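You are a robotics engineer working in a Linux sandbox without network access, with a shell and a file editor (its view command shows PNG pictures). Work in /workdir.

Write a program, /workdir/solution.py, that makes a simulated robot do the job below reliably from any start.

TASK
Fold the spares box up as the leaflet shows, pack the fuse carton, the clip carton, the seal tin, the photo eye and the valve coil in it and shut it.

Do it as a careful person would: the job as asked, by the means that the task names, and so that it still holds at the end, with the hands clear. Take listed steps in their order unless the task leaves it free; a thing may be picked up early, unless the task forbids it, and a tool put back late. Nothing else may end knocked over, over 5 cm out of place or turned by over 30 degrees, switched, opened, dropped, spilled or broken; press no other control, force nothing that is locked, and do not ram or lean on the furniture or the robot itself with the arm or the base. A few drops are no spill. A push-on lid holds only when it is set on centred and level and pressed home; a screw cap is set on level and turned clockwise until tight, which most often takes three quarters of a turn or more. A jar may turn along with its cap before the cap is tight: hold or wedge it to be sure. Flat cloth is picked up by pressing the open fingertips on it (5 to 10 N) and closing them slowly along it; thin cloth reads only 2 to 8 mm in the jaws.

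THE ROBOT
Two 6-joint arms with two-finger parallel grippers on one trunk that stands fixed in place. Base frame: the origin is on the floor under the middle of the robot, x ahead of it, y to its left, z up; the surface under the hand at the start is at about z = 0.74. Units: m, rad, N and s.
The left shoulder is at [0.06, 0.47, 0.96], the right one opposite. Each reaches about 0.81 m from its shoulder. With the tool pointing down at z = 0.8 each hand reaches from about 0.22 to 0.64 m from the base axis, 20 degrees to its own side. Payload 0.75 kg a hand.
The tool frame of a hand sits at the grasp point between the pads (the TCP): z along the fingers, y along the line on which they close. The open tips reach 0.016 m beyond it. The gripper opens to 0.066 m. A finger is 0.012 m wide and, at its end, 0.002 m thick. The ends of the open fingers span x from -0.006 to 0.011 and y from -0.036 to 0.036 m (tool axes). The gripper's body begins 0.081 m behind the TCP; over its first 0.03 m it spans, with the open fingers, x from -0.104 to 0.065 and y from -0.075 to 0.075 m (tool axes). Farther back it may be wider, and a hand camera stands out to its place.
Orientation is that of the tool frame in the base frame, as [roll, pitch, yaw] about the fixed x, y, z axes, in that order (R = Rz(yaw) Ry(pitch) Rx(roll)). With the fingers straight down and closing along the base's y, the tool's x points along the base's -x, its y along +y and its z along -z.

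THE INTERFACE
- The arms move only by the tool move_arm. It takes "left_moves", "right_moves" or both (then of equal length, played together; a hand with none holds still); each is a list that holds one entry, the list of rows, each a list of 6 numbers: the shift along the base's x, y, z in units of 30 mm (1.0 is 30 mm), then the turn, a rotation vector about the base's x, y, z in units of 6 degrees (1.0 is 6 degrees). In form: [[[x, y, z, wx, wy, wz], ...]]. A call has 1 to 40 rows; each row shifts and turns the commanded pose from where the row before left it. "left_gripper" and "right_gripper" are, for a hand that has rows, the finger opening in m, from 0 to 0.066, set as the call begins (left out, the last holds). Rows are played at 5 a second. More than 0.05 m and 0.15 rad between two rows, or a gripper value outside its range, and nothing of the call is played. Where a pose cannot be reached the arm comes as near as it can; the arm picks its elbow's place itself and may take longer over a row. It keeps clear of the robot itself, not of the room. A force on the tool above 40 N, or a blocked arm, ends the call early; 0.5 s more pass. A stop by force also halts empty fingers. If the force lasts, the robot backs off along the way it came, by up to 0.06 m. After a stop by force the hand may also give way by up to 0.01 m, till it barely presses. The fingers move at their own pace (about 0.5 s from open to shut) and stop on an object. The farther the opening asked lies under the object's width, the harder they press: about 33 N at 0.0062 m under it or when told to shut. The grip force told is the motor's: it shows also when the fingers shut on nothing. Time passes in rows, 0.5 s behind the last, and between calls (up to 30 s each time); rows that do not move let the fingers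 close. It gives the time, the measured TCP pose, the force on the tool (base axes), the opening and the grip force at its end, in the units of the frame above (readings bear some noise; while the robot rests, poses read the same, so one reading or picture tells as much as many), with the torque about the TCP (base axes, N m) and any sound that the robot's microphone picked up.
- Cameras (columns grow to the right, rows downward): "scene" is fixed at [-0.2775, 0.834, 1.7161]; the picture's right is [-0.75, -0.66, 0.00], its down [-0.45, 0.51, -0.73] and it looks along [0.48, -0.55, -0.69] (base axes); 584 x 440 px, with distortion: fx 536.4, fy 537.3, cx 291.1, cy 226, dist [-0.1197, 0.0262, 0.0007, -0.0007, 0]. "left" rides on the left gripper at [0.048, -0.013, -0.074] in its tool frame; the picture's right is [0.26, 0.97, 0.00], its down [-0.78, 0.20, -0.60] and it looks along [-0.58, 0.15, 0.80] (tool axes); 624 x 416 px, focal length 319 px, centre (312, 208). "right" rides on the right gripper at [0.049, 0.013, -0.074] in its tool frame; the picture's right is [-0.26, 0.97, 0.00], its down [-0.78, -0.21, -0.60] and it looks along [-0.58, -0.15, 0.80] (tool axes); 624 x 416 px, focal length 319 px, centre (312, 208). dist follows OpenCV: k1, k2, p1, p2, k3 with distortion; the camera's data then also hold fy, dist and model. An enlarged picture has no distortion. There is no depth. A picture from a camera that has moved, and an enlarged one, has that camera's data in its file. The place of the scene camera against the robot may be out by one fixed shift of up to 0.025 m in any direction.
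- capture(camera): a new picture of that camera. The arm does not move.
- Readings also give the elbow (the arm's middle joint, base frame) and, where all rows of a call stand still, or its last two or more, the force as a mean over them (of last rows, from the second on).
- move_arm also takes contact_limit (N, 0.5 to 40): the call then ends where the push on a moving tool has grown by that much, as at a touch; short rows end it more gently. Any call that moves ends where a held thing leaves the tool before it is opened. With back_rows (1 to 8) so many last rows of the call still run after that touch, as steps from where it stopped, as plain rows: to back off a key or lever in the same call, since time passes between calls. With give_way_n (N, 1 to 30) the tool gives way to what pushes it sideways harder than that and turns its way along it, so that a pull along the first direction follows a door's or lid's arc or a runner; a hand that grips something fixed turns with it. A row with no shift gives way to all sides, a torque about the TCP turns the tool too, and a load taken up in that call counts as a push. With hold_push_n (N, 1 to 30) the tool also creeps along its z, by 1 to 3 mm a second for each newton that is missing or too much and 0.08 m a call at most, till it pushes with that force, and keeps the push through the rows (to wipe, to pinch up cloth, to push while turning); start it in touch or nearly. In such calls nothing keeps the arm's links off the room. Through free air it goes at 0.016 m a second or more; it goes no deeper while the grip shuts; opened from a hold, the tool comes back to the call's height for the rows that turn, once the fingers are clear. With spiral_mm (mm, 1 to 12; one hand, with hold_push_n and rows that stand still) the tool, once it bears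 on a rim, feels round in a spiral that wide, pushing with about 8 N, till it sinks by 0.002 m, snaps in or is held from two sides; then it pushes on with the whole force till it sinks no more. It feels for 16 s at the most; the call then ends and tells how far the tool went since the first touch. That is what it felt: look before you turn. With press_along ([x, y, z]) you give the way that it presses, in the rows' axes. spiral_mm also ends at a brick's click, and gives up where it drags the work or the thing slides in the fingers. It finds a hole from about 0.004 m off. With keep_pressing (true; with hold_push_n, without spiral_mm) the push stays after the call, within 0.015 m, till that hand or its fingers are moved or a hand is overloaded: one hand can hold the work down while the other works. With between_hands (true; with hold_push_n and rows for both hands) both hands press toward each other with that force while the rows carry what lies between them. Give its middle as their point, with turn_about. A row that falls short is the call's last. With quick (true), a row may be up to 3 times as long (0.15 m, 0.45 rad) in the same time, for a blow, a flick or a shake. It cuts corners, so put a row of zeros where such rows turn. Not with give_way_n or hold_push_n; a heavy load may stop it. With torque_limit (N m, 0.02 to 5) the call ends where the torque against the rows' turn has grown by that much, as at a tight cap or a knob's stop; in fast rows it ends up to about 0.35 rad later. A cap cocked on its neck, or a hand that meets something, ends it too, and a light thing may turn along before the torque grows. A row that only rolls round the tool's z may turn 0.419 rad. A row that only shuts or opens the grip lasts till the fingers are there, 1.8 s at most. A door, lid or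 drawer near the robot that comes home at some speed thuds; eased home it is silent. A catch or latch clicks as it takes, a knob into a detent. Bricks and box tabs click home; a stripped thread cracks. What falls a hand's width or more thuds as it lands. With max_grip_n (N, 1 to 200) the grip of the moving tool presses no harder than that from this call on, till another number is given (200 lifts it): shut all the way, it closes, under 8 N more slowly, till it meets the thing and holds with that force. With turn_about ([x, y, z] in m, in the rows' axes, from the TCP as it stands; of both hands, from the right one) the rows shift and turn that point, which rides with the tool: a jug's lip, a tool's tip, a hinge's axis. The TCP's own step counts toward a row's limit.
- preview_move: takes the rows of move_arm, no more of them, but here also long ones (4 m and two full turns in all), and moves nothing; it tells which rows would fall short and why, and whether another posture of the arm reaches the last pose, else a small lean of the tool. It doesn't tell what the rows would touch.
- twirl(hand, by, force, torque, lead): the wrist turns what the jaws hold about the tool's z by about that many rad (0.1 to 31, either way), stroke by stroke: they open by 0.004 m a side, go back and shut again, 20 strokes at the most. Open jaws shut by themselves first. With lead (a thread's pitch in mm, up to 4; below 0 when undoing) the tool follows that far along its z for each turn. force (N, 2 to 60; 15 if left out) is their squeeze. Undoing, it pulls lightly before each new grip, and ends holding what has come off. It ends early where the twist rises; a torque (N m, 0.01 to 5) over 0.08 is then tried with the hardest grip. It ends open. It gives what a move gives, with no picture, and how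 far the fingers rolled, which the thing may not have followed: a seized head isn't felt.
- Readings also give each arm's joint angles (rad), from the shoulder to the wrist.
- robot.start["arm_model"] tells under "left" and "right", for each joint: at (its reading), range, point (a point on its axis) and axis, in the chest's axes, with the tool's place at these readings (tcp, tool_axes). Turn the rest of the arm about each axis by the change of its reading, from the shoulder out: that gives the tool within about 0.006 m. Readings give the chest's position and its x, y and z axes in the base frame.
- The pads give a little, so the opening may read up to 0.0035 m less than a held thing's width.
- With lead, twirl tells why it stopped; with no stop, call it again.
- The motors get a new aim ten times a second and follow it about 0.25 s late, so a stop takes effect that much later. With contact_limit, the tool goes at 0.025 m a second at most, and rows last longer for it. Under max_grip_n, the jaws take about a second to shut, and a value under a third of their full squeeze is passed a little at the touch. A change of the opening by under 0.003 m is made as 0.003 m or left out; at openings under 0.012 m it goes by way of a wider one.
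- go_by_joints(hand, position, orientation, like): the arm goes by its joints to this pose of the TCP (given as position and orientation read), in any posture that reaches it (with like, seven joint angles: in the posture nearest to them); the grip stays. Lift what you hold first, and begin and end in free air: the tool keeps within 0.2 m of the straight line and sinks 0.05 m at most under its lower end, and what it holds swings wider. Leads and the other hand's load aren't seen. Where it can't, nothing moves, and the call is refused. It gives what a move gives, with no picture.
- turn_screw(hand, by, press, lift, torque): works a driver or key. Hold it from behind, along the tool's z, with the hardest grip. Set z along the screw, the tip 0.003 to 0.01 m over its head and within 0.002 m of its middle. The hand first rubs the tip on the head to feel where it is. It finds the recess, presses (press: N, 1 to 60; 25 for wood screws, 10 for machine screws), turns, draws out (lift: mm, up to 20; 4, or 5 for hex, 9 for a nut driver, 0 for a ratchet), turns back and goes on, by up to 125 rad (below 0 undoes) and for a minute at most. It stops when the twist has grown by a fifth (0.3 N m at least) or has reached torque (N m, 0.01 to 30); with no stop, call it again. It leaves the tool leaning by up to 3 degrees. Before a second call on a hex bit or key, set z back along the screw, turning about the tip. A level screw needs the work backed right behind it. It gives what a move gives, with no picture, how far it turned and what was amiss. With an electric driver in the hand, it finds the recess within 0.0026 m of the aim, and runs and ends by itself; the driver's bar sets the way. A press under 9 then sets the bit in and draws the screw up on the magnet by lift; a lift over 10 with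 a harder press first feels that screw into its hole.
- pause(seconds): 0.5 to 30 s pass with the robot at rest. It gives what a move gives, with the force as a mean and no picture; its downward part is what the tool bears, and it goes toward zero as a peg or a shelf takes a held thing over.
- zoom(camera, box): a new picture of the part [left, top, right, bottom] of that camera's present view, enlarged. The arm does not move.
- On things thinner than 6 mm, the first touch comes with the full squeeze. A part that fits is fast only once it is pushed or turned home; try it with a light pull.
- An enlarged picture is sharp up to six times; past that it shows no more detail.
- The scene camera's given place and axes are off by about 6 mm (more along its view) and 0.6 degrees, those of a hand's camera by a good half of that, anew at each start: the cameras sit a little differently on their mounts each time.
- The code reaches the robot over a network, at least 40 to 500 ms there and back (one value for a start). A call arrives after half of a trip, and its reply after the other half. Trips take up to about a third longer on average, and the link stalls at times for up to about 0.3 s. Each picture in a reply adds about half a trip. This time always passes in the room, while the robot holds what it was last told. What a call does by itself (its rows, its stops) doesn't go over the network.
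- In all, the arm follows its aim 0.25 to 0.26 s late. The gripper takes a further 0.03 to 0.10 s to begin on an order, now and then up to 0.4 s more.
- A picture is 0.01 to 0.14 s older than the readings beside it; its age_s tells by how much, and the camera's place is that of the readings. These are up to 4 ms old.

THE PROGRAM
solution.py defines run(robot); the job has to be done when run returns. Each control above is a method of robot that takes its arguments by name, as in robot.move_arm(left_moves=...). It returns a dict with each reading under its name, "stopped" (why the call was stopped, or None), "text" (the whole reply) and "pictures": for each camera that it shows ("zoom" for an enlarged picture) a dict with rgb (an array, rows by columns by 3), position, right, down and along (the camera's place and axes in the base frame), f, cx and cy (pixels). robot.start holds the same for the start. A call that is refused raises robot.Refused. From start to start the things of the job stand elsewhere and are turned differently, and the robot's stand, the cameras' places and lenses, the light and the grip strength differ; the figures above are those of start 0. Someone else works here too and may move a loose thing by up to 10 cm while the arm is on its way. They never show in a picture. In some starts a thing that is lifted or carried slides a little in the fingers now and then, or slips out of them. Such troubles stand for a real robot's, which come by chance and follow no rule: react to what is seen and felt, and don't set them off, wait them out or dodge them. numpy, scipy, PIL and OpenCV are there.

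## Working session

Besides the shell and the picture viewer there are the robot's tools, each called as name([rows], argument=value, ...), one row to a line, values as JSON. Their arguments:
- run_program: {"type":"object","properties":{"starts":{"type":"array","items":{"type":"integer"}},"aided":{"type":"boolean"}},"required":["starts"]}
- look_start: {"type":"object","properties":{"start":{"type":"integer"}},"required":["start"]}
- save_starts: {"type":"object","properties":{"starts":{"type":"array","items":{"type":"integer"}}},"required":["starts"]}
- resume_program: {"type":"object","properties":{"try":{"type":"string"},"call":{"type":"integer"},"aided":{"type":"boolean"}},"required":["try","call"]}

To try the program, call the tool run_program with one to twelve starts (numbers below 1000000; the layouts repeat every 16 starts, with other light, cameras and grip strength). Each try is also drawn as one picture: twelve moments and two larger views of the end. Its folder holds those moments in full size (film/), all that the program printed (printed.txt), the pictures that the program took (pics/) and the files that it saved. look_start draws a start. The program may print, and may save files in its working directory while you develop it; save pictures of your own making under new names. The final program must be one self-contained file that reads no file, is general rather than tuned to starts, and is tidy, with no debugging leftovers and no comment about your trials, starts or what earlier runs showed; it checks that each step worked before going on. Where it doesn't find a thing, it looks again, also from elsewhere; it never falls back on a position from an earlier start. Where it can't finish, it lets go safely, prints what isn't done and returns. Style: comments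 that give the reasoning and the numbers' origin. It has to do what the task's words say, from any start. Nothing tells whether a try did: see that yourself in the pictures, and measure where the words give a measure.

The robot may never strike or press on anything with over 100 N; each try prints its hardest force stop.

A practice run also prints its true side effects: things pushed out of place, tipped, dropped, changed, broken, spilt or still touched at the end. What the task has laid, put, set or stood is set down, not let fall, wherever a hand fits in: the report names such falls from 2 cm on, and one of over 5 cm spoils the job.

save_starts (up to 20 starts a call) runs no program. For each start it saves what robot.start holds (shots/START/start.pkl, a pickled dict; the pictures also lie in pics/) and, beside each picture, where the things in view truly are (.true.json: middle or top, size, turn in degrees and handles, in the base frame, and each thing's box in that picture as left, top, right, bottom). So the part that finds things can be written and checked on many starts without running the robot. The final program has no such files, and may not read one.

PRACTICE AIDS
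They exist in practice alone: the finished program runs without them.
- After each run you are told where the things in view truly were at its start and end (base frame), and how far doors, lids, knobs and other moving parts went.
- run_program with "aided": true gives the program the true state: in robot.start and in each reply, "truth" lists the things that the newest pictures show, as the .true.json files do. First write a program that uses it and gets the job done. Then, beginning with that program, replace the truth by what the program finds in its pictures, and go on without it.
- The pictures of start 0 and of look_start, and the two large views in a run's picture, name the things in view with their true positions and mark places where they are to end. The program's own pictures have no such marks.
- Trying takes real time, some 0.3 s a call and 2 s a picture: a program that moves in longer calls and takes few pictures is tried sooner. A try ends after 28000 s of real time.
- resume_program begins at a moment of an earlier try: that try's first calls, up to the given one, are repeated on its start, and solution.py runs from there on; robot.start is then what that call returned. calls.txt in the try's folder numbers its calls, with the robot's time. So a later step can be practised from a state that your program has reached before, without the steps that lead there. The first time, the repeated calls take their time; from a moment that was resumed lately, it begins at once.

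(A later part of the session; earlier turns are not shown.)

```bash
cd /workdir && cat src/a_geometry.py src/b_hand.py src/c_arm.py
```

```text
"""Fold the spares box as its leaflet shows, pack the five parts and shut it.

Lengths are in millimetres and forces in newtons. Angles are in degrees, but for joint
angles, rotation vectors and yaws, which are in radians. The work frame is the robot's base
frame lifted to the table top. Poses are 4 x 4 matrices.

The plan follows from how the card and the arms behave:
- A crease keeps only about 0.6 of the angle at which it was held for some seconds. So every
  panel is folded well past square and held there, and then stands by itself.
- The box weighs next to nothing, so one hand pins it while the other folds.
- The arms are read some degrees wrong and their joints stick. The flat blank is a target of
  known size, so the hand cameras first use it to calibrate both arms.
- After every step a hand camera measures the box, and a step that fell short is done again.
"""
from collections import namedtuple
from itertools import count, islice, product

import cv2
import numpy as np
from scipy.ndimage import map_coordinates
from scipy.optimize import least_squares

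TABLE_HEIGHT = 740.0
X, Y, UP = np.eye(3)


class Trouble(Exception):
    """A step could not be carried out as planned."""


# --------------------------------------------------------------------------------- geometry

def vec(*values):
    return np.array(values, float)


def sind(angle):
    return np.sin(np.radians(angle))


def cosd(angle):
    return np.cos(np.radians(angle))


def length(v):
    return np.linalg.norm(v, axis=-1)


def unit(v):
    return np.asarray(v, float) / length(v)[..., None]


def cross(a, b):
    return vec(a[1] * b[2] - a[2] * b[1], a[2] * b[0] - a[0] * b[2], a[0] * b[1] - a[1] * b[0])


def wrapped(angle):
    return (angle + np.pi) % (2 * np.pi) - np.pi


def angle_about(axis, a, b):
    """The turn about the axis that brings a in line with b."""
    return np.arctan2(axis @ cross(a, b), a @ b - (a @ axis) * (b @ axis))


def rotation(v):
    return cv2.Rodrigues(np.asarray(v, float))[0]


def rotation_vector(R):
    return cv2.Rodrigues(np.ascontiguousarray(R))[0].ravel()


def pose(R=np.eye(3), p=0):
    T = np.eye(4)
    T[:3, :3], T[:3, 3] = R, p
    return T


def turn_about(point, v):
    R = rotation(v)
    return pose(R, point - R @ point)


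def inverse(T):
    return pose(T[:3, :3].T, -T[:3, :3].T @ T[:3, 3])


def apply(T, points):
    return np.asarray(points) @ T[:3, :3].T + T[:3, 3]


def nudge(v):
    """The pose for a shift and a rotation vector; twist() is its inverse."""
    return pose(rotation(v[3:]), v[:3])


def twist(T):
    return np.r_[T[:3, 3], rotation_vector(T[:3, :3])]


def difference(A, B):
    """Shift and rotation vector that lead from A to B, in the work frame's axes."""
    return np.r_[B[:3, 3] - A[:3, 3], rotation_vector(B[:3, :3] @ A[:3, :3].T)]


def shifted(T, shift):
    return pose(T[:3, :3], T[:3, 3] + shift)


def lifted(T, height):
    return shifted(T, height * UP)


def backed(T, distance):
    return shifted(T, -distance * T[:3, 2])


def on_table(x, y, yaw):
    return pose(rotation(yaw * UP), (x, y, 0))


def ray(angle):
    """A direction in the y-z plane, turned from y toward z."""
    return vec(0, cosd(angle), sind(angle))


def jacobian(f, x, steps):
    base = f(x)
    return np.stack([(f(x + d) - base) / d.sum() for d in np.diag(steps)], axis=-1)
# ------------------------------------------------------------------------------ hand's shape
# In tool axes, from the data sheet's outline and from what the hand cameras show of the hands.

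OPEN = 66.0
TIP = vec(3, 0, 16)  # middle of the fingers' end, which is 10 mm broad
BODY = [((-30, -75, -111), (30, 75, -76)),  # finger rail
        ((30, -32, -105), (65, 32, -66)),  # camera
        ((-110, -28, -140), (-30, 28, -90)),  # bracket opposite the camera
        ((-35, -38, -225), (35, 38, -100))]  # motor
BODY_POINTS = np.array([p for low, high in BODY for p in product(*np.linspace(low, high, 4).T)])
WRIST = vec(0, 0, -200)


def finger_bounds(back):
    """A finger's section so far behind its end: x from, x to, pad, outer face."""
    return (np.maximum(-28, -2 - 0.42 * back), np.minimum(28, 8 + 0.33 * back),
            0.105 * back, np.minimum(26, 1.5 + 0.51 * back))


def hand_points(T, width):
    back = np.linspace(0, 91, 8)
    x0, x1, pad, outer = finger_bounds(back)
    fingers = [np.c_[x, side * (width / 2 + y), TIP[2] - back]
               for x in (x0, x1) for y in (pad, outer) for side in (1, -1)]
    return apply(T, np.vstack([BODY_POINTS, *fingers]))


def clearance(T, width, points):
    """How far the points stay from a hand at T (below zero: inside it)."""
    p = apply(inverse(T), points)
    x, y, back = p[:, 0], abs(p[:, 1]) - width / 2, TIP[2] - p[:, 2]
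    x0, x1, pad, outer = finger_bounds(np.maximum(back, 0))
    gaps = [0.9 * np.max([x0 - x, x - x1, pad - y, y - outer, -back, back - 94], axis=0)]
    gaps += [np.maximum(low - p, p - high).max(axis=1) for low, high in BODY]
    return np.min(gaps, initial=99)


def tool_axes(z, camera):
    """Tool axes with the fingers along z and the camera on the given side."""
    z = unit(z)
    x = unit(camera - (camera @ z) * z)
    return np.stack([x, cross(z, x), z], axis=1)


def low_corner(R):
    """The part of the fingers' end that meets a level surface first."""
    return TIP + 5 * np.clip(-8 * R[2, 0], -1, 1) * X


def tip_at(point, R):
    return pose(R, point - R @ low_corner(R))
# -------------------------------------------------------------------------------------- arms

JOINTS = [0, 1, 3, 4, 5, 6]  # the third of the seven readings belongs to no joint
# Each joint rests this far (rad) short of its command, held by friction, and gives way to a
# load like a spring (N mm / rad). Both as measured on these arms, from shoulder to wrist.
SLACK = vec(0.0028, 0.0125, 0.0075, 0.004, 0.0055, 0.003)
STIFFNESS = 1000 * vec(62, 285, 240, 90, 125, 10)
SAG = 10.0  # an arm's weight bends it as this force at its wrist would
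PLATFORM = vec(180, 110)  # the robot keeps its hands off its platform, which ends at this x and z
BLOCKED = 20.0  # friction alone reads as up to 15 N; a hand that feels more has met something
REACH = 585.0  # shoulder to wrist; at 606 mm the elbow is straight and steers no more
SLID_OUT = 'left the tool'  # the robot also stops for card that slides out of the fingers, which is no harm


class Arm:
    """One arm: its kinematics, its calibration and the state of its commands."""

    def __init__(self, start, name):
        self.name = name
        self.side = 1 if name == 'left' else -1
        model = start['arm_model'][name]
        chest = (1000 * start['chest position'][2] - TABLE_HEIGHT) * UP
        self.home = np.array(model['at'])[JOINTS]
        self.limits = np.array(model['range'])[JOINTS]
        self.points = 1000 * np.array(model['point'])[JOINTS] + chest
        self.axes = unit(np.array(model['axis'])[JOINTS])
        x, _, z = np.array(model['tool_axes'])
        self.home_tool = pose(tool_axes(z, x), 1000 * np.array(model['tcp']) + chest)
        self.shoulder = self.points[1]
        self.read(start)

        tcp = 1000 * np.array(start[name + '_position']) - TABLE_HEIGHT * UP
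        roll, pitch, yaw = start[name + '_orientation']
        axes = rotation(yaw * UP) @ rotation(pitch * Y) @ rotation(roll * X)
        lens = start['pictures'][name]
        camera = pose(tool_axes(lens['along'], np.array(lens['right'])),
                      1000 * np.array(lens['position']) - TABLE_HEIGHT * UP)
        self.mount = inverse(pose(axes, tcp)) @ camera
        self.calibrate(np.zeros(18))

        self.aim = self.q  # the readings that the last move was to end at
        self.sent = self.q + self.sag(self.q)  # the joints' present order
        self.command = self.chain(self.sent)[-1]  # the same as a pose, which the next row starts from
        self.way = np.zeros(6)  # the way each joint went last
        self.push = np.zeros(3)  # the force that the hand is to exert
        self.touch = TIP  # where on the tool that force acts
        self.load = np.zeros(6)  # the part of the joints' order that makes it
        self.cargo = 0  # while it carries a part, the opening below which that is gone

    def read(self, reply):
        self.q = np.array(reply[self.name + '_joint angles'])[JOINTS]
        self.width = 1000 * reply[self.name + '_gripper_width']
        self.force = np.array(reply[self.name + '_force'])
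        self.grip = reply[self.name + '_grip_force']

    def calibrate(self, errors):
        """Errors: six joint offsets, then the twists of the arm's stand and of its camera."""
        self.errors = errors
        self.stand = shifted(turn_about(self.shoulder, errors[9:12]), errors[6:9])
        self.eye = self.mount @ nudge(errors[12:])

    def chain(self, q):
        """What the joints do to each link, and last the tool's pose as the robot reckons it."""
        links = [np.eye(4)]
        for point, axis, turn in zip(self.points, self.axes, q - self.home):
            links.append(links[-1] @ turn_about(point, axis * turn))
        return links[:6] + [links[6] @ self.home_tool]

    def tool(self, q=None):
        return self.stand @ self.chain((self.q if q is None else q) + self.errors[:6])[-1]

    def aimed(self):
        return self.tool(self.aim)

    def camera(self, q=None):
        return self.tool(q) @ self.eye

    def levers(self, q, point):
        """How a point of the tool moves with each joint."""
        *links, tool = self.chain(q)
        point = apply(tool, point)
        return np.array([cross(link[:3, :3] @ axis, point - apply(link, on_axis))
                         for link, axis, on_axis in zip(links, self.axes, self.points)])

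    def give(self, q, point, force):
        """How far past q the joints are ordered to exert that force at a point of the tool."""
        return self.levers(q, point) @ force / STIFFNESS

    def sag(self, q):
        return self.give(q, WRIST, SAG * UP)

    def span(self, T):
        """Distance from shoulder to wrist."""
        return length(apply(T, WRIST) - apply(self.stand, self.shoulder))

    def solve(self, T):
        """Joint readings for the pose, with the elbow up and the wrist bent down; or None."""
        move = inverse(self.stand) @ T @ inverse(self.home_tool)
        a, (_, shoulder, elbow, _, wrist, _) = self.axes, self.points
        goal = apply(move, wrist) - shoulder
        upper, fore = elbow - shoulder, wrist - elbow
        cosine = (goal @ goal - upper @ upper - fore @ fore) / (2 * length(upper) * length(fore))
        if abs(cosine) > 0.999:
            return None
        q = np.zeros(6)
        q[0] = angle_about(a[0], upper + fore, goal)
        bent = angle_about(a[2], upper, fore)
        q[2] = np.sign(bent) * np.arccos(cosine) - bent
        R = rotation(a[0] * q[0])
        q[1] = angle_about(a[1], upper + rotation(a[2] * q[2]) @ fore, R.T @ goal)
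        # The last three axes meet in the wrist and make up the rest of the turn.
        rest = (R @ rotation(a[1] * q[1]) @ rotation(a[2] * q[2])).T @ move[:3, :3]
        bent = angle_about(a[4], a[3], a[5])
        q[4] = np.sign(bent) * np.arccos(np.clip(a[3] @ rest @ a[5], -1, 1)) - bent
        R = rotation(a[4] * q[4])
        q[3] = angle_about(a[3], R @ a[5], rest @ a[5])
        q[5] = angle_about(a[5], a[4], (rotation(a[3] * q[3]) @ R).T @ rest @ a[4])
        q = wrapped(q + self.home - self.errors[:6])
        return q if (q > self.limits[:, 0]).all() and (q < self.limits[:, 1]).all() else None

    def ease(self, T, press=0):
        """The smallest margin of a pose, in millimetres or degrees; it should be above zero.

        A wrist that is nearly straight or far rolled may flip over between two rows. To press,
        the hand is ordered down and toward the robot, and even that order must clear the platform.
        """
        q = self.solve(T)
        if q is None:
            return -99
        roll, bend, spin = np.degrees(abs(q[3:]))
        ordered = hand_points(self.chain(q + self.give(q, TIP, -press * UP))[-1], OPEN)
        room = (ordered[:, ::2] - PLATFORM).max(axis=1).min()
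        return min(REACH - self.span(T), bend - 14, (85 - roll) / 2, (165 - spin) / 2, room)

    def follow(self, poses):
        path = [self.solve(T) for T in poses]
        if any(q is None for q in path):
            raise Trouble(f'the {self.name} arm cannot reach that far')
        if len(path) > 1 and abs(np.diff(path, axis=0)).max() > np.pi:
            raise Trouble(f'the {self.name} wrist cannot turn that far')
        return path

    def line(self, T, pace=15, start=None):
        """A straight path to T, with at most pace mm and 0.1 rad to a row."""
        A = self.aimed() if start is None else start
        d = difference(A, T)
        rows = int(max(length(d[:3]) / pace, length(d[3:]) / 0.1)) + 1
        return self.follow([pose(rotation(t * d[3:]) @ A[:3, :3], A[:3, 3] + t * d[:3])
                            for t in np.arange(1, rows + 1) / rows])

    def carry(self, q, point):
        """The first three joints alone bring the TCP to the point, so the wrist cannot flip."""
        q = q.copy()
        for _ in range(6):
            J = self.levers(q, np.zeros(3))[:3]
            q[:3] += np.linalg.solve(J @ J.T + 100 * np.eye(3), J @ (point - self.tool(q)[:3, 3]))
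        return q

    def glide(self, start, end):
        """Through free air: the TCP on a straight line, the wrist's joints evenly."""
        a, b = self.tool(start)[:3, 3], self.tool(end)[:3, 3]
        rows = int(max(abs(end - start).max() / 0.14, length(b - a) / 40)) + 1
        return [self.carry(start + t * (end - start), a + t * (b - a)) for t in np.arange(1, rows + 1) / rows]

    def commands(self, path, forces, take_up):
        """Tool poses to order so that the joints really pass the path and push as asked.

        Every joint that is to move is ordered past its goal by its slack. With take_up an
        extra first row only takes up that slack, so that all joints set off together.
        """
        free = self.sent - self.load
        at = self.aim if self.load.any() else self.q
        orders = []
        for k, q in enumerate(path):
            moves = abs(q - at) > 0.0011  # one step of the readings
            self.way = np.where(moves, np.sign(q - at), self.way)
            lead = self.sag(q) + self.way * SLACK
            if take_up and k == 0:
                orders.append(np.where(moves, at + lead, free) + self.load)
            at, free = np.where(moves, q, at), np.where(moves, q + lead, free)
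            self.push = forces[min(k, len(forces) - 1)]
            self.load = self.give(q, self.touch, self.push)
            orders.append(free + self.load)
        self.sent, self.aim = orders[-1], path[-1]
        return [self.chain(q)[-1] for q in orders]

    def infer_order(self, before):
        """Rows are only steps, and the robot may cut them short, so their sum drifts.

        A joint that has moved sits at the edge of its slack, and any other lies within it.
        """
        lag = self.sent - self.q - self.sag(self.q)
        miss = lag - self.way * SLACK
        doubt = np.clip(0.3 * miss, -SLACK, SLACK)  # friction is not the same twice
        moved = (self.q - before) * self.way > 0.001
        self.sent = self.sent - np.where(moved, miss - doubt, lag - np.clip(lag, -SLACK, SLACK))
        self.command = self.chain(self.sent)[-1]

    def spring(self, shift):
        """The force that it takes to bend the arm by that shift of its fingertips."""
        levers = self.levers(self.q, TIP)
        return np.linalg.solve(levers.T @ (levers / STIFFNESS[:, None]), shift)

    def trim_press(self):
        """Have the next row make up for a press that is clearly off; friction blurs it by 8 N."""
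        excess = self.force[2] + self.push[2]
        if self.push[2] < 0 and not -8 < excess < 12:
            self.command = self.chain(self.sent - self.give(self.q, TIP, (excess - 3 * np.sign(excess)) * UP))[-1]
            return True
        return False

    def forget_command(self):
        self.aim = self.sent = self.q
        self.way, self.load, self.push = np.zeros(6), np.zeros(6), np.zeros(3)


class Rig:
    """Both arms, and every call to the robot."""

    def __init__(self, robot):
        self.robot = robot
        self.left, self.right = self.arms = [Arm(robot.start, n) for n in ('left', 'right')]
        self.clicks = 0

    def note(self, reply):
        for arm in self.arms:
            arm.read(reply)
        self.clicks += str(reply.get('heard', '')).count('click')
        return reply

    def send(self, poses, grip, options):
        """Order the poses, cut into rows under the limits of 50 mm and 0.15 rad.

        Returns why the robot stopped, or None.
        """
        rows = {arm: [] for arm in poses}
        for goals in zip(*poses.values()):
            steps = [difference(arm.command, T) for arm, T in zip(poses, goals)]
            parts = int(max(max(length(d[:3]) / 48, length(d[3:]) / 0.145) for d in steps)) + 1
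            for arm, T, d in zip(poses, goals, steps):
                rows[arm] += [(np.r_[d[:3] / 30, np.degrees(d[3:]) / 6] / parts).tolist()] * parts
                arm.command = T
        widths = {arm.name + '_gripper': float(np.clip(w / 1000, 0, 0.066)) for arm, w in grip.items()}
        for k in range(0, max(map(len, rows.values())), 40):
            moves = {arm.name + '_moves': [rows[arm][k:k + 40]] for arm in rows}
            clenched = [arm for arm in self.arms if arm.width < 0.7 and arm.grip > 13 and not grip.get(arm)]
            stopped = self.note(self.robot.move_arm(**moves, **widths, **options))['stopped']
            # A force stop just after the last row is not told, but it also slackens empty fingers.
            if not stopped and any(arm.grip < 2 for arm in clenched):
                stopped = 'by force'
            if stopped:
                # After a stop the robot takes the measured poses of both arms as their orders.
                for arm in self.arms:
                    arm.command = arm.chain(arm.q)[-1]
                return stopped
        return None

    def order(self, poses, grip, options):
        """The same, but after a stop a hand that was pinning the box is made to press again."""
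        idle = {arm: [arm.command] * 2 for arm in self.arms if arm not in poses}
        stopped = self.send(poses, grip, options)
        if stopped:
            shut = {arm: 0 for arm in idle if arm.width < 0.7}
            again = idle and self.send(idle, shut, {})
            for _ in range(3):
                if again and SLID_OUT in again:
                    again = self.send(idle, shut, {})
            if not again and any(arm.trim_press() for arm in idle):
                again = self.send(idle, {}, {})
            for arm in self.arms if again else poses:
                arm.forget_command()
        return stopped

    def play(self, paths, grip=None, push=None, take_up=True, learn=True, **options):
        """Move arms along joint paths, one entry to a row.

        grip: openings to set. push: a force for the hand to exert, or one for each row.
        A stop by force is Trouble, unless the hands were told to push.
        """
        rows = max(map(len, paths.values()))
        paths = {arm: list(path) + [path[-1]] * (rows - len(path)) for arm, path in paths.items()}
        before = {arm: arm.q for arm in paths}
        orders = {arm: arm.commands(path, np.atleast_2d((push or {}).get(arm, np.zeros(3))), take_up)
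                  for arm, path in paths.items()}
        stopped = self.order(orders, grip or {}, options)
        if any(arm.cargo and (stopped or arm.width < arm.cargo) for arm in paths):
            raise Trouble('a part has slipped or met something')
        if not stopped:
            for arm in paths:
                if learn and not arm.load.any() and length(arm.force) < BLOCKED:
                    arm.infer_order(before[arm])
        elif SLID_OUT in stopped:
            k = np.argmin(sum(abs(np.array(path) - arm.q).sum(axis=1) for arm, path in paths.items()))
            self.play({arm: path[k:] for arm, path in paths.items()}, grip, None, False, learn, **options)
        elif not push:
            raise Trouble('a hand met something')

    def go(self, arm, T, pace=15, width=None, within=None, **options):
        self.play({arm: arm.line(T, pace)}, None if width is None else {arm: width}, **options)
        if within:
            self.settle(arm, within)

    def settle(self, arm, within, tries=3):
        for _ in range(tries):
            if length(difference(arm.tool(), arm.aimed())[:3]) > within:
                self.play({arm: [arm.aim]}, take_up=False)

    def relax(self, arm):
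        """Stop pushing: the arm is ordered to where it is."""
        arm.forget_command()
        arm.sent = arm.q + arm.sag(arm.q)
        self.order({arm: [arm.chain(arm.sent)[-1]]}, {}, {})

    def squeeze(self, arm, width, force):
        """A row that moves nothing else lasts until the fingers are there."""
        self.order({arm: [arm.command]}, {arm: width}, {'max_grip_n': force})

    def pause(self, seconds):
        self.note(self.robot.pause(seconds=seconds))

    def photograph(self, arm):
        self.pause(0.5)  # the arm follows late, and a picture is older than its readings
        return self.robot.capture(camera=arm.name)['pictures'][arm.name]
```

```bash
cd /workdir && cat src/d_box.py src/f_bench.py
```

```text
# ----------------------------------------------------------------------------------- the box
# Measured on pictures of the flat blank. The box's frame has its origin under the middle of
# the base, y toward the lid and x away from the robot. Hinges lie in the middle of the card.

CARD = 3.0
SIDE_X, END_Y, EAR_Y = 96.4, 81.6, 78.2  # hinges of the sides, the end walls and the ears
TOP_Y, INNER_Y, EDGE_Y = 134.7, 141.5, 192.8  # the front wall's two further hinges, its edge
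LID_Y, FLAP_Y, WING_X = 134.5, 287.6, 92.0
SIDE_HEIGHT, WING_DEPTH, FLAP_DEPTH = 53.6, 45.0, 44.4
NEAR, FAR = -1, 1
FRONT, BACK = -1, 1

Panel = namedtuple('Panel', 'parent hinge axis outline')


def side(u):
    return 'near side' if u == NEAR else 'far side'


def ear(u, v):
    return side(u).replace('side', 'front ear' if v == FRONT else 'back ear')


def wing(u):
    return side(u).replace('side', 'wing')


def blank_panels():
    def whole(*half):
        return [*half, *[(-x, y) for x, y in half[::-1]]]

    panels = {
        'base': (None, (0, 0), X, whole((SIDE_X, -END_Y), (SIDE_X, END_Y))),
        'front wall': ('base', (0, -END_Y), -X, whole((98, -TOP_Y), (98, -END_Y))),
        'wall top': ('front wall', (0, -TOP_Y), -X, whole((94.2, -INNER_Y), (94.2, -TOP_Y))),
        'inner wall': ('wall top', (0, -INNER_Y), -X, whole((91.3, -EDGE_Y), (94.2, -INNER_Y))),
        'back wall': ('base', (0, END_Y), X, whole((96.6, END_Y), (96.6, LID_Y))),
        'lid': ('back wall', (0, LID_Y), X, whole((WING_X, LID_Y), (WING_X, FLAP_Y))),
        'flap': ('lid', (0, FLAP_Y), X, whole((87, FLAP_Y), (75.6, FLAP_Y + FLAP_DEPTH))),
    }
    for u in (NEAR, FAR):
        panels[side(u)] = ('base', (u * SIDE_X, 0), -u * Y, vec(u, 1) * [
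            (SIDE_X, -EAR_Y), (150, -EAR_Y), (150, EAR_Y), (SIDE_X, EAR_Y)])
        for v in (FRONT, BACK):
            panels[ear(u, v)] = (side(u), (0, v * EAR_Y), v * X, vec(u, v) * [
                (99.5, EAR_Y), (148, EAR_Y), (148, 118), (138, 138.2), (99.5, 138.2)])
        panels[wing(u)] = ('lid', (u * WING_X, 0), -u * Y, vec(u, 1) * [
            (WING_X, 139), (110, 147), (125, 165), (137, 189.7), (137, 263), (WING_X, 279.5)])
        panels[side(u).replace('side', 'tab')] = ('inner wall', (0, 0), X, vec(u, -1) * [
            (36, EDGE_Y), (37.5, 195.8), (69.5, 195.8), (71, EDGE_Y)])
    return {name: Panel(parent, vec(*hinge, CARD / 2), axis, np.array(outline, float))
            for name, (parent, hinge, axis, outline) in panels.items()}


PANELS = blank_panels()
HINGES = [name for name in PANELS if name != 'base' and 'tab' not in name]
EARS = [name for name in HINGES if name.endswith(' ear')]
STOPPED = ('front wall', 'wall top', 'back wall', 'lid')  # other panels keep these from going past square


def rims(outline):
    """Start, end and outward normal of each edge of a convex outline."""
    for a, b in zip(outline, np.roll(outline, -1, axis=0)):
        normal = unit(vec(b[1] - a[1], a[0] - b[0]))
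        yield a, b, normal * np.sign(normal @ (a - outline.mean(axis=0)))


def panel_points(outline):
    """Points all over a panel, for keeping the hands clear of it."""
    grid = np.array(list(product(*map(np.arange, outline.min(axis=0), outline.max(axis=0), (9, 9)))))
    for a, _, normal in rims(outline):
        grid = grid[(grid - a) @ normal <= 0]
    points = np.vstack([grid] + [np.linspace(a, b, int(length(b - a) / 5) + 2) for a, b, _ in rims(outline)])
    return np.c_[points, np.full(len(points), CARD / 2)]


POINTS = {name: panel_points(panel.outline) for name, panel in PANELS.items()}


class Box:
    """Where the box lies (x, y, yaw) and how far its creases are folded."""

    def __init__(self, place, angles=None):
        self.place = np.array(place, float)
        self.angles = dict.fromkeys(HINGES, 0.0) | (angles or {})
        # 1 with the lid to the robot's left. The blank is symmetric, so the other case is
        # the same job in a mirror.
        self.hand = 1 if np.cos(self.place[2]) > 0 else -1

    def changed(self, angles=None, place=None):
        box = Box(self.place if place is None else place, self.angles | (angles or {}))
        box.hand = self.hand
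        return box

    def frame(self):
        return on_table(*self.place) @ np.diag([self.hand, 1, 1, 1])

    def point(self, p):
        return apply(self.frame(), p)

    def along(self, v):
        return self.frame()[:3, :3] @ v

    def frames(self):
        frames = {'base': self.frame()}
        for name, panel in list(PANELS.items())[1:]:
            fold = np.radians(self.angles.get(name, 0)) * panel.axis
            frames[name] = frames[panel.parent] @ turn_about(panel.hinge, fold)
        return frames

    def cloud(self):
        return np.vstack([apply(T, POINTS[name]) for name, T in self.frames().items()])


def on_lid(back, lid, r, depth=0):
    """The point r from the lid's hinge and depth to its inside, with these two creases folded."""
    return (vec(0, END_Y, CARD / 2) + (LID_Y - END_Y) * ray(back)
            + r * ray(back + lid) + depth * ray(back + lid + 90))


def on_inner_wall(front, roll, r, share):
    """A point on the inner wall's outside; the wall top takes that share of the whole roll."""
    point = (vec(0, END_Y, CARD / 2) + (TOP_Y - END_Y) * ray(front)
             + (INNER_Y - TOP_Y) * ray(front + min(90, share * roll))
             + r * ray(front + roll) - CARD / 2 * ray(front + roll + 90))
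    return point * (1, -1, 1)
# --------------------------------------------------------------------------------- the bench

MIDDLE_X = 375.0  # both arms reach all of the box here, and the hands clear the robot's platform
PIN_FORCE = 18.0  # more than the crease's moment asks, yet safely under the robot's force stop


def finger_pose(box, tip, z, closing, width, camera):
    """One fingertip at tip and the other that far along the closing line; all in box axes."""
    closing = unit(box.along(closing))
    x = cross(closing, box.along(z))
    R = tool_axes(cross(x, closing), x * np.sign(x @ box.along(camera)))
    return tip_at(box.point(tip) + closing * width / 2, R)


def leaning_pose(box, arm, tip, z, closing, width, camera, toward, least=0):
    """The same, with the wrist leant about the closing line as far as the arm's reach asks."""
    def at(lean):
        return finger_pose(box, tip, unit(z) * cosd(lean) - toward * sind(lean), closing, width, camera)

    leans = np.arange(least, 46, 5)
    return at(np.interp(20 - REACH, [-arm.span(at(lean)) for lean in leans], leans))


def grip_pose(box, tip, z, camera):
    """The middle between the fingertips at tip; all in box axes."""
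    R = tool_axes(box.along(z), box.along(camera))
    return pose(R, box.point(tip) - R @ TIP)


def pressing_pose(arm, point, tilt, swing=0, roll=0):
    """Shut fingertips on the point, the wrist tilted toward the shoulder, the camera toward the robot."""
    away = rotation(swing * UP) @ unit((point - arm.shoulder) * (1, 1, 0))
    R = tool_axes(away * sind(tilt) - UP * cosd(tilt), arm.side * cross(away, UP))
    return tip_at(point, R @ rotation(arm.side * roll * UP))


def roomiest_press(arm, points, shift, obstacles):
    """The pose to press on one of the points that keeps clearest of the obstacles; or None.

    It also has to be within reach once it is shifted so far.
    """
    best, chosen = -10, None  # the hand's shape errs on the large side
    for point, tilt, swing, roll in product(points, range(8, 49, 8), (0, -0.5, 0.5), np.arange(8) * np.pi / 4):
        T = pressing_pose(arm, point, tilt, swing, roll)
        margin = min(apply(T, BODY_POINTS)[:, 2].min(), clearance(T, 0, obstacles) - 5)
        for there in (T, shifted(T, shift)):
            ease = arm.ease(there, PIN_FORCE) if margin > best else 0
            margin = min(margin, ease) if ease > 0 else -99
        if margin > best:
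            best, chosen = margin, T
    return chosen


def viewing_pose(arm, target, heading, slant, distance):
    """The target shows 15 degrees above the picture's middle, where no finger hides it."""
    sight = heading * sind(slant) - UP * cosd(slant)
    R = tool_axes(sight, -heading) @ tool_axes(arm.mount[:3, :3] @ vec(0, -sind(15), cosd(15)), X).T
    return pose(R, target - distance * sight - R @ arm.mount[:3, 3])


class Bench(Rig):
    """What is known of the box and the parts, and the moves that all steps share."""

    def __init__(self, robot):
        super().__init__(robot)
        self.box = None
        self.near_x = None  # where a panel's edge is put to be pinched from the robot's side
        self.lies = {}  # how each part lay when it was last seen
        self.tints = {}
        self.pins = {}  # for an arm that pins the box, the step that it does so for

    def arm_at(self, end):
        """The arm on the side of the box's FRONT or BACK."""
        return self.left if end * self.box.hand > 0 else self.right

    def arm_near(self, point):
        return self.left if point[1] > 0 else self.right

    def other(self, arm):
        return self.right if arm is self.left else self.left

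    # ---- getting about

    def way_out(self, arm, q):
        """Up until the box is cleared, then toward the arm's own side; the wrist stays as it is."""
        start = arm.tool(q)[:3, 3]
        top = self.box.cloud()[:, 2].max() if self.box else 0
        rise = max(0, max(120, top + 45) - start[2])
        aside = arm.side * 80 * np.clip((250 - arm.side * start[1]) / 150, 0, 1) * Y
        shares = np.linspace(0, 1, int(rise / 25) + 2)[1:] ** 1.4  # setting off gently
        shifts = [*np.outer(shares, rise * UP), rise * UP + aside / 2, rise * UP + aside]
        return [q := arm.carry(q, start + shift) for shift in shifts]

    def travel(self, arm, T, width):
        self.pins.pop(arm, None)
        goal, = arm.follow([T])
        up, down = self.way_out(arm, arm.aim), self.way_out(arm, goal)[::-1]
        path = arm.glide(up[-1], down[0]) + down[1:] + [goal]
        if arm.aimed()[2, 3] > 200:
            path = arm.glide(arm.aim, down[0]) + down[1:] + [goal]
        elif abs(width - arm.width) > 3:  # the fingers move only once they are clear
            self.play({arm: up}, take_up=False)
        else:
            path = up + path
        self.play({arm: path}, {arm: width}, take_up=False, max_grip_n=200)

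    def withdraw(self, *arms):
        """Hands that are near the box go up and to their own sides."""
        near = [arm for arm in arms if arm.aimed()[2, 3] < 115 or arm.side * arm.aimed()[1, 3] < 170]
        for arm in near:
            self.pins.pop(arm, None)
        if near:
            self.play({arm: self.way_out(arm, arm.aim) for arm in near}, take_up=False)

    def park(self, arm):
        self.travel(arm, pose(tool_axes(-UP, -X), (320, arm.side * 400, 260)), OPEN)

    def make_room(self, arm, poses):
        """Get the arm off the box and out of the way of these poses of the other hand."""
        self.withdraw(arm)
        if min(clearance(T, OPEN, hand_points(arm.aimed(), OPEN)) for T in poses) < 25:
            self.park(arm)

    def let_go(self):
        """From any state: stop pushing, loosen the fingers, back off along them, withdraw."""
        self.pins.clear()
        for arm in self.arms:
            if arm.tool()[2, 3] < 200:
                self.relax(arm)
                loose = {arm: arm.width + 8} if arm.width > 1 else None
                away = arm.carry(arm.q, backed(arm.tool(), 40)[:3, 3])
                self.play({arm: [arm.q] * 2 + arm.glide(arm.q, away)}, loose, {arm: np.zeros(3)}, max_grip_n=200)
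        self.withdraw(*self.arms)

    # ---- looking

    def view(self, arm):
        view = View(self.photograph(arm), arm, self.tints.get(arm))
        self.tints[arm] = view.tint  # from the first picture, which shows mostly table
        return view

    def views(self, arm, target, heading, distance, slants=(25, 15, 5, 35, 45)):
        """Pictures of the target, each from another side."""
        other = self.other(arm)
        obstacles = np.vstack([hand_points(other.aimed(), other.width)] + ([self.box.cloud()] if self.box else []))
        for turn in (0, 0.6, -0.6, 1.2, -1.2):
            for slant in slants:
                T = viewing_pose(arm, target, rotation(turn * UP) @ heading, slant, distance)
                if T[0, 3] > 215 and arm.ease(T) > 0 and clearance(T, OPEN, obstacles) > 25:
                    self.travel(arm, T, OPEN)
                    yield self.view(arm)
                    break

    def see(self, end, y, expected=None, **how):
        """Measure the box about that y, with the arm at that end. expected: creases just worked."""
        arm, expected, before = self.arm_at(end), expected or {}, self.box
        self.box = box = before.changed(expected)

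        def guesses(view):
            shapes = (box, before)[:1 + bool(expected)]  # it may have sprung back, or slid instead of folding
            yield from shapes
            for shape in shapes:
                for place in search_box(view, shape, box.place[2] + np.radians(np.arange(-40, 41, 5)))[:2]:
                    yield shape.changed(place=place)

        for view in self.views(arm, box.point((0, y, 20)), -arm.side * Y, 320, **how):
            for guess in guesses(view):
                if found := measure_box(view, guess, expected):
                    self.box = found
                    return
        raise Trouble('the box is not to be made out')

    def find_blank(self):
        for arm, x, y in ((self.left, 420, 30), (self.right, 420, -30), (self.left, 420, 200), (self.right, 420, -200)):
            for view in self.views(arm, vec(x, y, 0), X, 400):
                # The blank looks much the same end for end, so both ways round are tried.
                boxes = [Box(search_box(view, Box((x, y, 0)), np.radians(np.arange(start, start + 180, 5)))[0])
                         for start in (-90, 90)]
                sighting, box = max(((sight_blank(view, box), box) for box in boxes), key=lambda s: s[0].share)
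                if sighting.share > GOOD_SHARE:
                    self.box = box
                    return sighting
            self.park(arm)
        raise Trouble('the blank is not to be found')

    def calibrate(self):
        """The first arm looks again at the end, which shows whether the blank has lain still."""
        for arm in sorted(self.arms, key=lambda arm: -arm.side * arm.tool()[1, 3]):
            self.park(arm)
            self.view(arm)
        for _ in range(3):
            sightings = [self.find_blank()]
            first, guess = sightings[0].arm, self.box.place
            for arm, number in ((first, 7), (self.other(first), 8), (first, 1)):
                for q in calibration_views(arm, self.box, number):
                    self.play({arm: arm.glide(arm.aim, q) + [q]}, take_up=False)
                    sighting = sight_blank(self.view(arm), self.box)
                    if sighting.share > GOOD_SHARE:
                        sightings.append(sighting)
                    place, misfits = adjust(self.arms, sightings, guess)
                    self.box = Box(place)
                self.park(arm)
            if len(sightings) >= 13 and sightings[-1].arm is first and misfits.max() < 8:
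                # The blank was laid where the table bears it and nothing is in its way.
                self.near_x = np.clip(place[0] - 150, 255, 275)
                return
        raise Trouble('the views of the blank do not agree')

    # ---- pinning and moving the box

    def press(self, arm, T, force):
        self.travel(arm, lifted(T, 12), 0)
        self.settle(arm, 3)
        arm.touch = TIP
        path = arm.line(lifted(T, 1), 5)
        shares = [0] * (len(path) - 1) + [0.15, 0.4, 0.7, 1]  # a push that came sooner would make it strike
        self.play({arm: path + path[-1:] * 3}, push={arm: np.outer(shares, -force * UP)})
        if length(difference(arm.tool(), T)[:3]) > 15:
            raise Trouble('a hand does not come down to press')
        if arm.trim_press():
            self.bear_down(arm, force)

    def bear_down(self, arm, force):
        for _ in range(2):
            self.play({arm: [arm.aim]}, {arm: 0}, {arm: -force * UP}, take_up=False)
            if not arm.trim_press():
                return

    def drag(self, steps, forces):
        """Pressing hands take along what they press on, in short legs, pulling harder where they lag.

        The table holds back with 0.3 of their press, and a fingertip would slip at twice that.
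        The pull starts at half of it: the arms are soft, and too much would carry them far past.
        """
        pulls = {arm: 0.15 * forces[arm] * unit(poses[-1][:3, 3] - arm.aimed()[:3, 3] + 1e-6) * (1, 1, 0)
                 for arm, poses in steps.items()}
        rows = max(map(len, steps.values()))
        for k in range(0, rows + 20, 5):
            self.play({arm: arm.follow(poses[k:k + 5] or poses[-1:]) for arm, poses in steps.items()},
                      push={arm: pulls[arm] - forces[arm] * UP for arm in steps}, take_up=k == 0)
            lags = {arm: difference(arm.tool(), arm.aimed())[:3] * (1, 1, 0) for arm in steps}
            if k + 5 >= rows and max(map(length, lags.values())) < 5:
                break
            for arm, lag in lags.items():
                arm.trim_press()
                pull = pulls[arm] + 0.7 * arm.spring(lag) * (1, 1, 0)
                pulls[arm] = pull * min(1, 0.6 * forces[arm] / length(pull))
        for arm, lag in lags.items():  # it stays where it has got to
            arm.aim = arm.carry(arm.aim, arm.aimed()[:3, 3] - lag)

    def slide(self, arm, shift, force):
        shares = np.linspace(0, 1, int(length(shift) / 10) + 2)
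        self.drag({arm: [shifted(arm.aimed(), share * shift) for share in shares]}, {arm: force})

    def square(self, goal):
        """Both hands press the blank, on base and lid, and bring it to the goal."""
        start = self.box.place
        spots = {self.arm_at(FRONT): (0, -30, CARD), self.arm_at(BACK): (0, 200, CARD)}

        def pressing(arm, share):
            point = self.box.changed(place=start + share * (goal - start)).point(spots[arm])
            tilts = np.arange(5, 61, 5)
            spans = [-arm.span(pressing_pose(arm, point, tilt)) for tilt in tilts]
            return pressing_pose(arm, point, np.interp(45 - REACH, spans, tilts))

        # A hand that hardly moves is the pivot. Pressing hard, it would brake the other.
        ways = {arm: length(difference(pressing(arm, 0), pressing(arm, 1))[:3]) + 1 for arm in spots}
        forces = {arm: 7 + 11 * way / max(ways.values()) for arm, way in ways.items()}
        for arm in self.arms:
            self.park(arm)
        for arm in spots:
            self.press(arm, pressing(arm, 0), forces[arm])
        shares = np.linspace(0, 1, int(max(ways.values()) / 8) + 3)[1:]
        self.drag({arm: [lifted(pressing(arm, share), 1) for share in shares] for arm in spots}, forces)
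        self.box = self.box.changed(place=goal)
        self.withdraw(*self.arms)
        self.see(FRONT, -60)

    def squared_place(self, x, y):
        """The place at x and y, square to the robot; y counts toward the lid."""
        return vec(x, y * self.box.hand, np.pi * np.round(self.box.place[2] / np.pi))

    def set_up(self, step, end, look_at, x, y, spots, hands, folds=(), turned=9):
        """Bring the box to x, y for the arm at that end to work on, and pin it with the other.

        hands(box) gives poses of the working hand, and folds are states of the box, that the
        pinning hand has to keep clear of.
        """
        worker, arm, goal = self.arm_at(end), self.arm_at(-end), self.squared_place(x, y)
        for _ in range(5):
            shift = self.box.changed(place=goal).point(look_at * Y) - self.box.point(look_at * Y)
            pinned = self.pins.get(arm) == step and arm.force[2] > 3
            # A pinned box may stray a little farther before it is worth the trouble.
            askew = abs(self.box.place[2] - goal[2]) > np.radians(turned + 3 * pinned)
            if pinned and not askew and length(shift) < 12:
                return
            if not pinned and not askew:
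                self.pins.pop(arm, None)
                there = self.box.changed(place=self.box.place + shift)
                obstacles = np.vstack([hand_points(T, OPEN) for T in hands(there)]
                                      + [there.changed(fold).cloud() for fold in [{}, *folds]])
                T = roomiest_press(arm, [there.point((*spot, CARD)) for spot in spots], -shift,
                                   obstacles[obstacles[:, 2] > 8][::2])
                if T is not None:
                    self.make_room(worker, [shifted(T, 120 * UP - shift), shifted(T, -shift), T])
                    self.press(arm, shifted(T, -shift), PIN_FORCE)
                    self.pins[arm] = step
            if askew or self.pins.get(arm) != step:
                self.square(goal)
                continue
            if length(shift) > 9:
                before = arm.tool()
                self.slide(arm, shift, 15)
                self.bear_down(arm, PIN_FORCE)
                self.box = self.box.changed(place=self.box.place + difference(before, arm.tool())[:3] * (1, 1, 0))
            self.see(end, look_at)
            tip = apply(inverse(self.box.frame()) @ arm.tool(), TIP)
            if length(tip[:2] - spots).min() > 18:  # the box has slid from under the fingers
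                self.withdraw(arm)
        if self.pins.get(arm) != step:
            raise Trouble('the box does not come into place')

    def until(self, done, step, tries, look_again):
        """Repeat a step, which begins from whatever state it finds, until its work is done."""
        reason = f'it is not done after {tries} tries'
        for attempt in range(tries):
            if done():
                return
            try:
                step(attempt)
            except Trouble as trouble:
                reason = str(trouble)
                self.let_go()
                look_again()
        if not done():
            raise Trouble(reason)

    def recheck(self, end, y, *names):
        """For until(): a look that takes these creases as unknown."""
        return lambda: self.see(end, y, {name: self.box.angles[name] for name in names})
```

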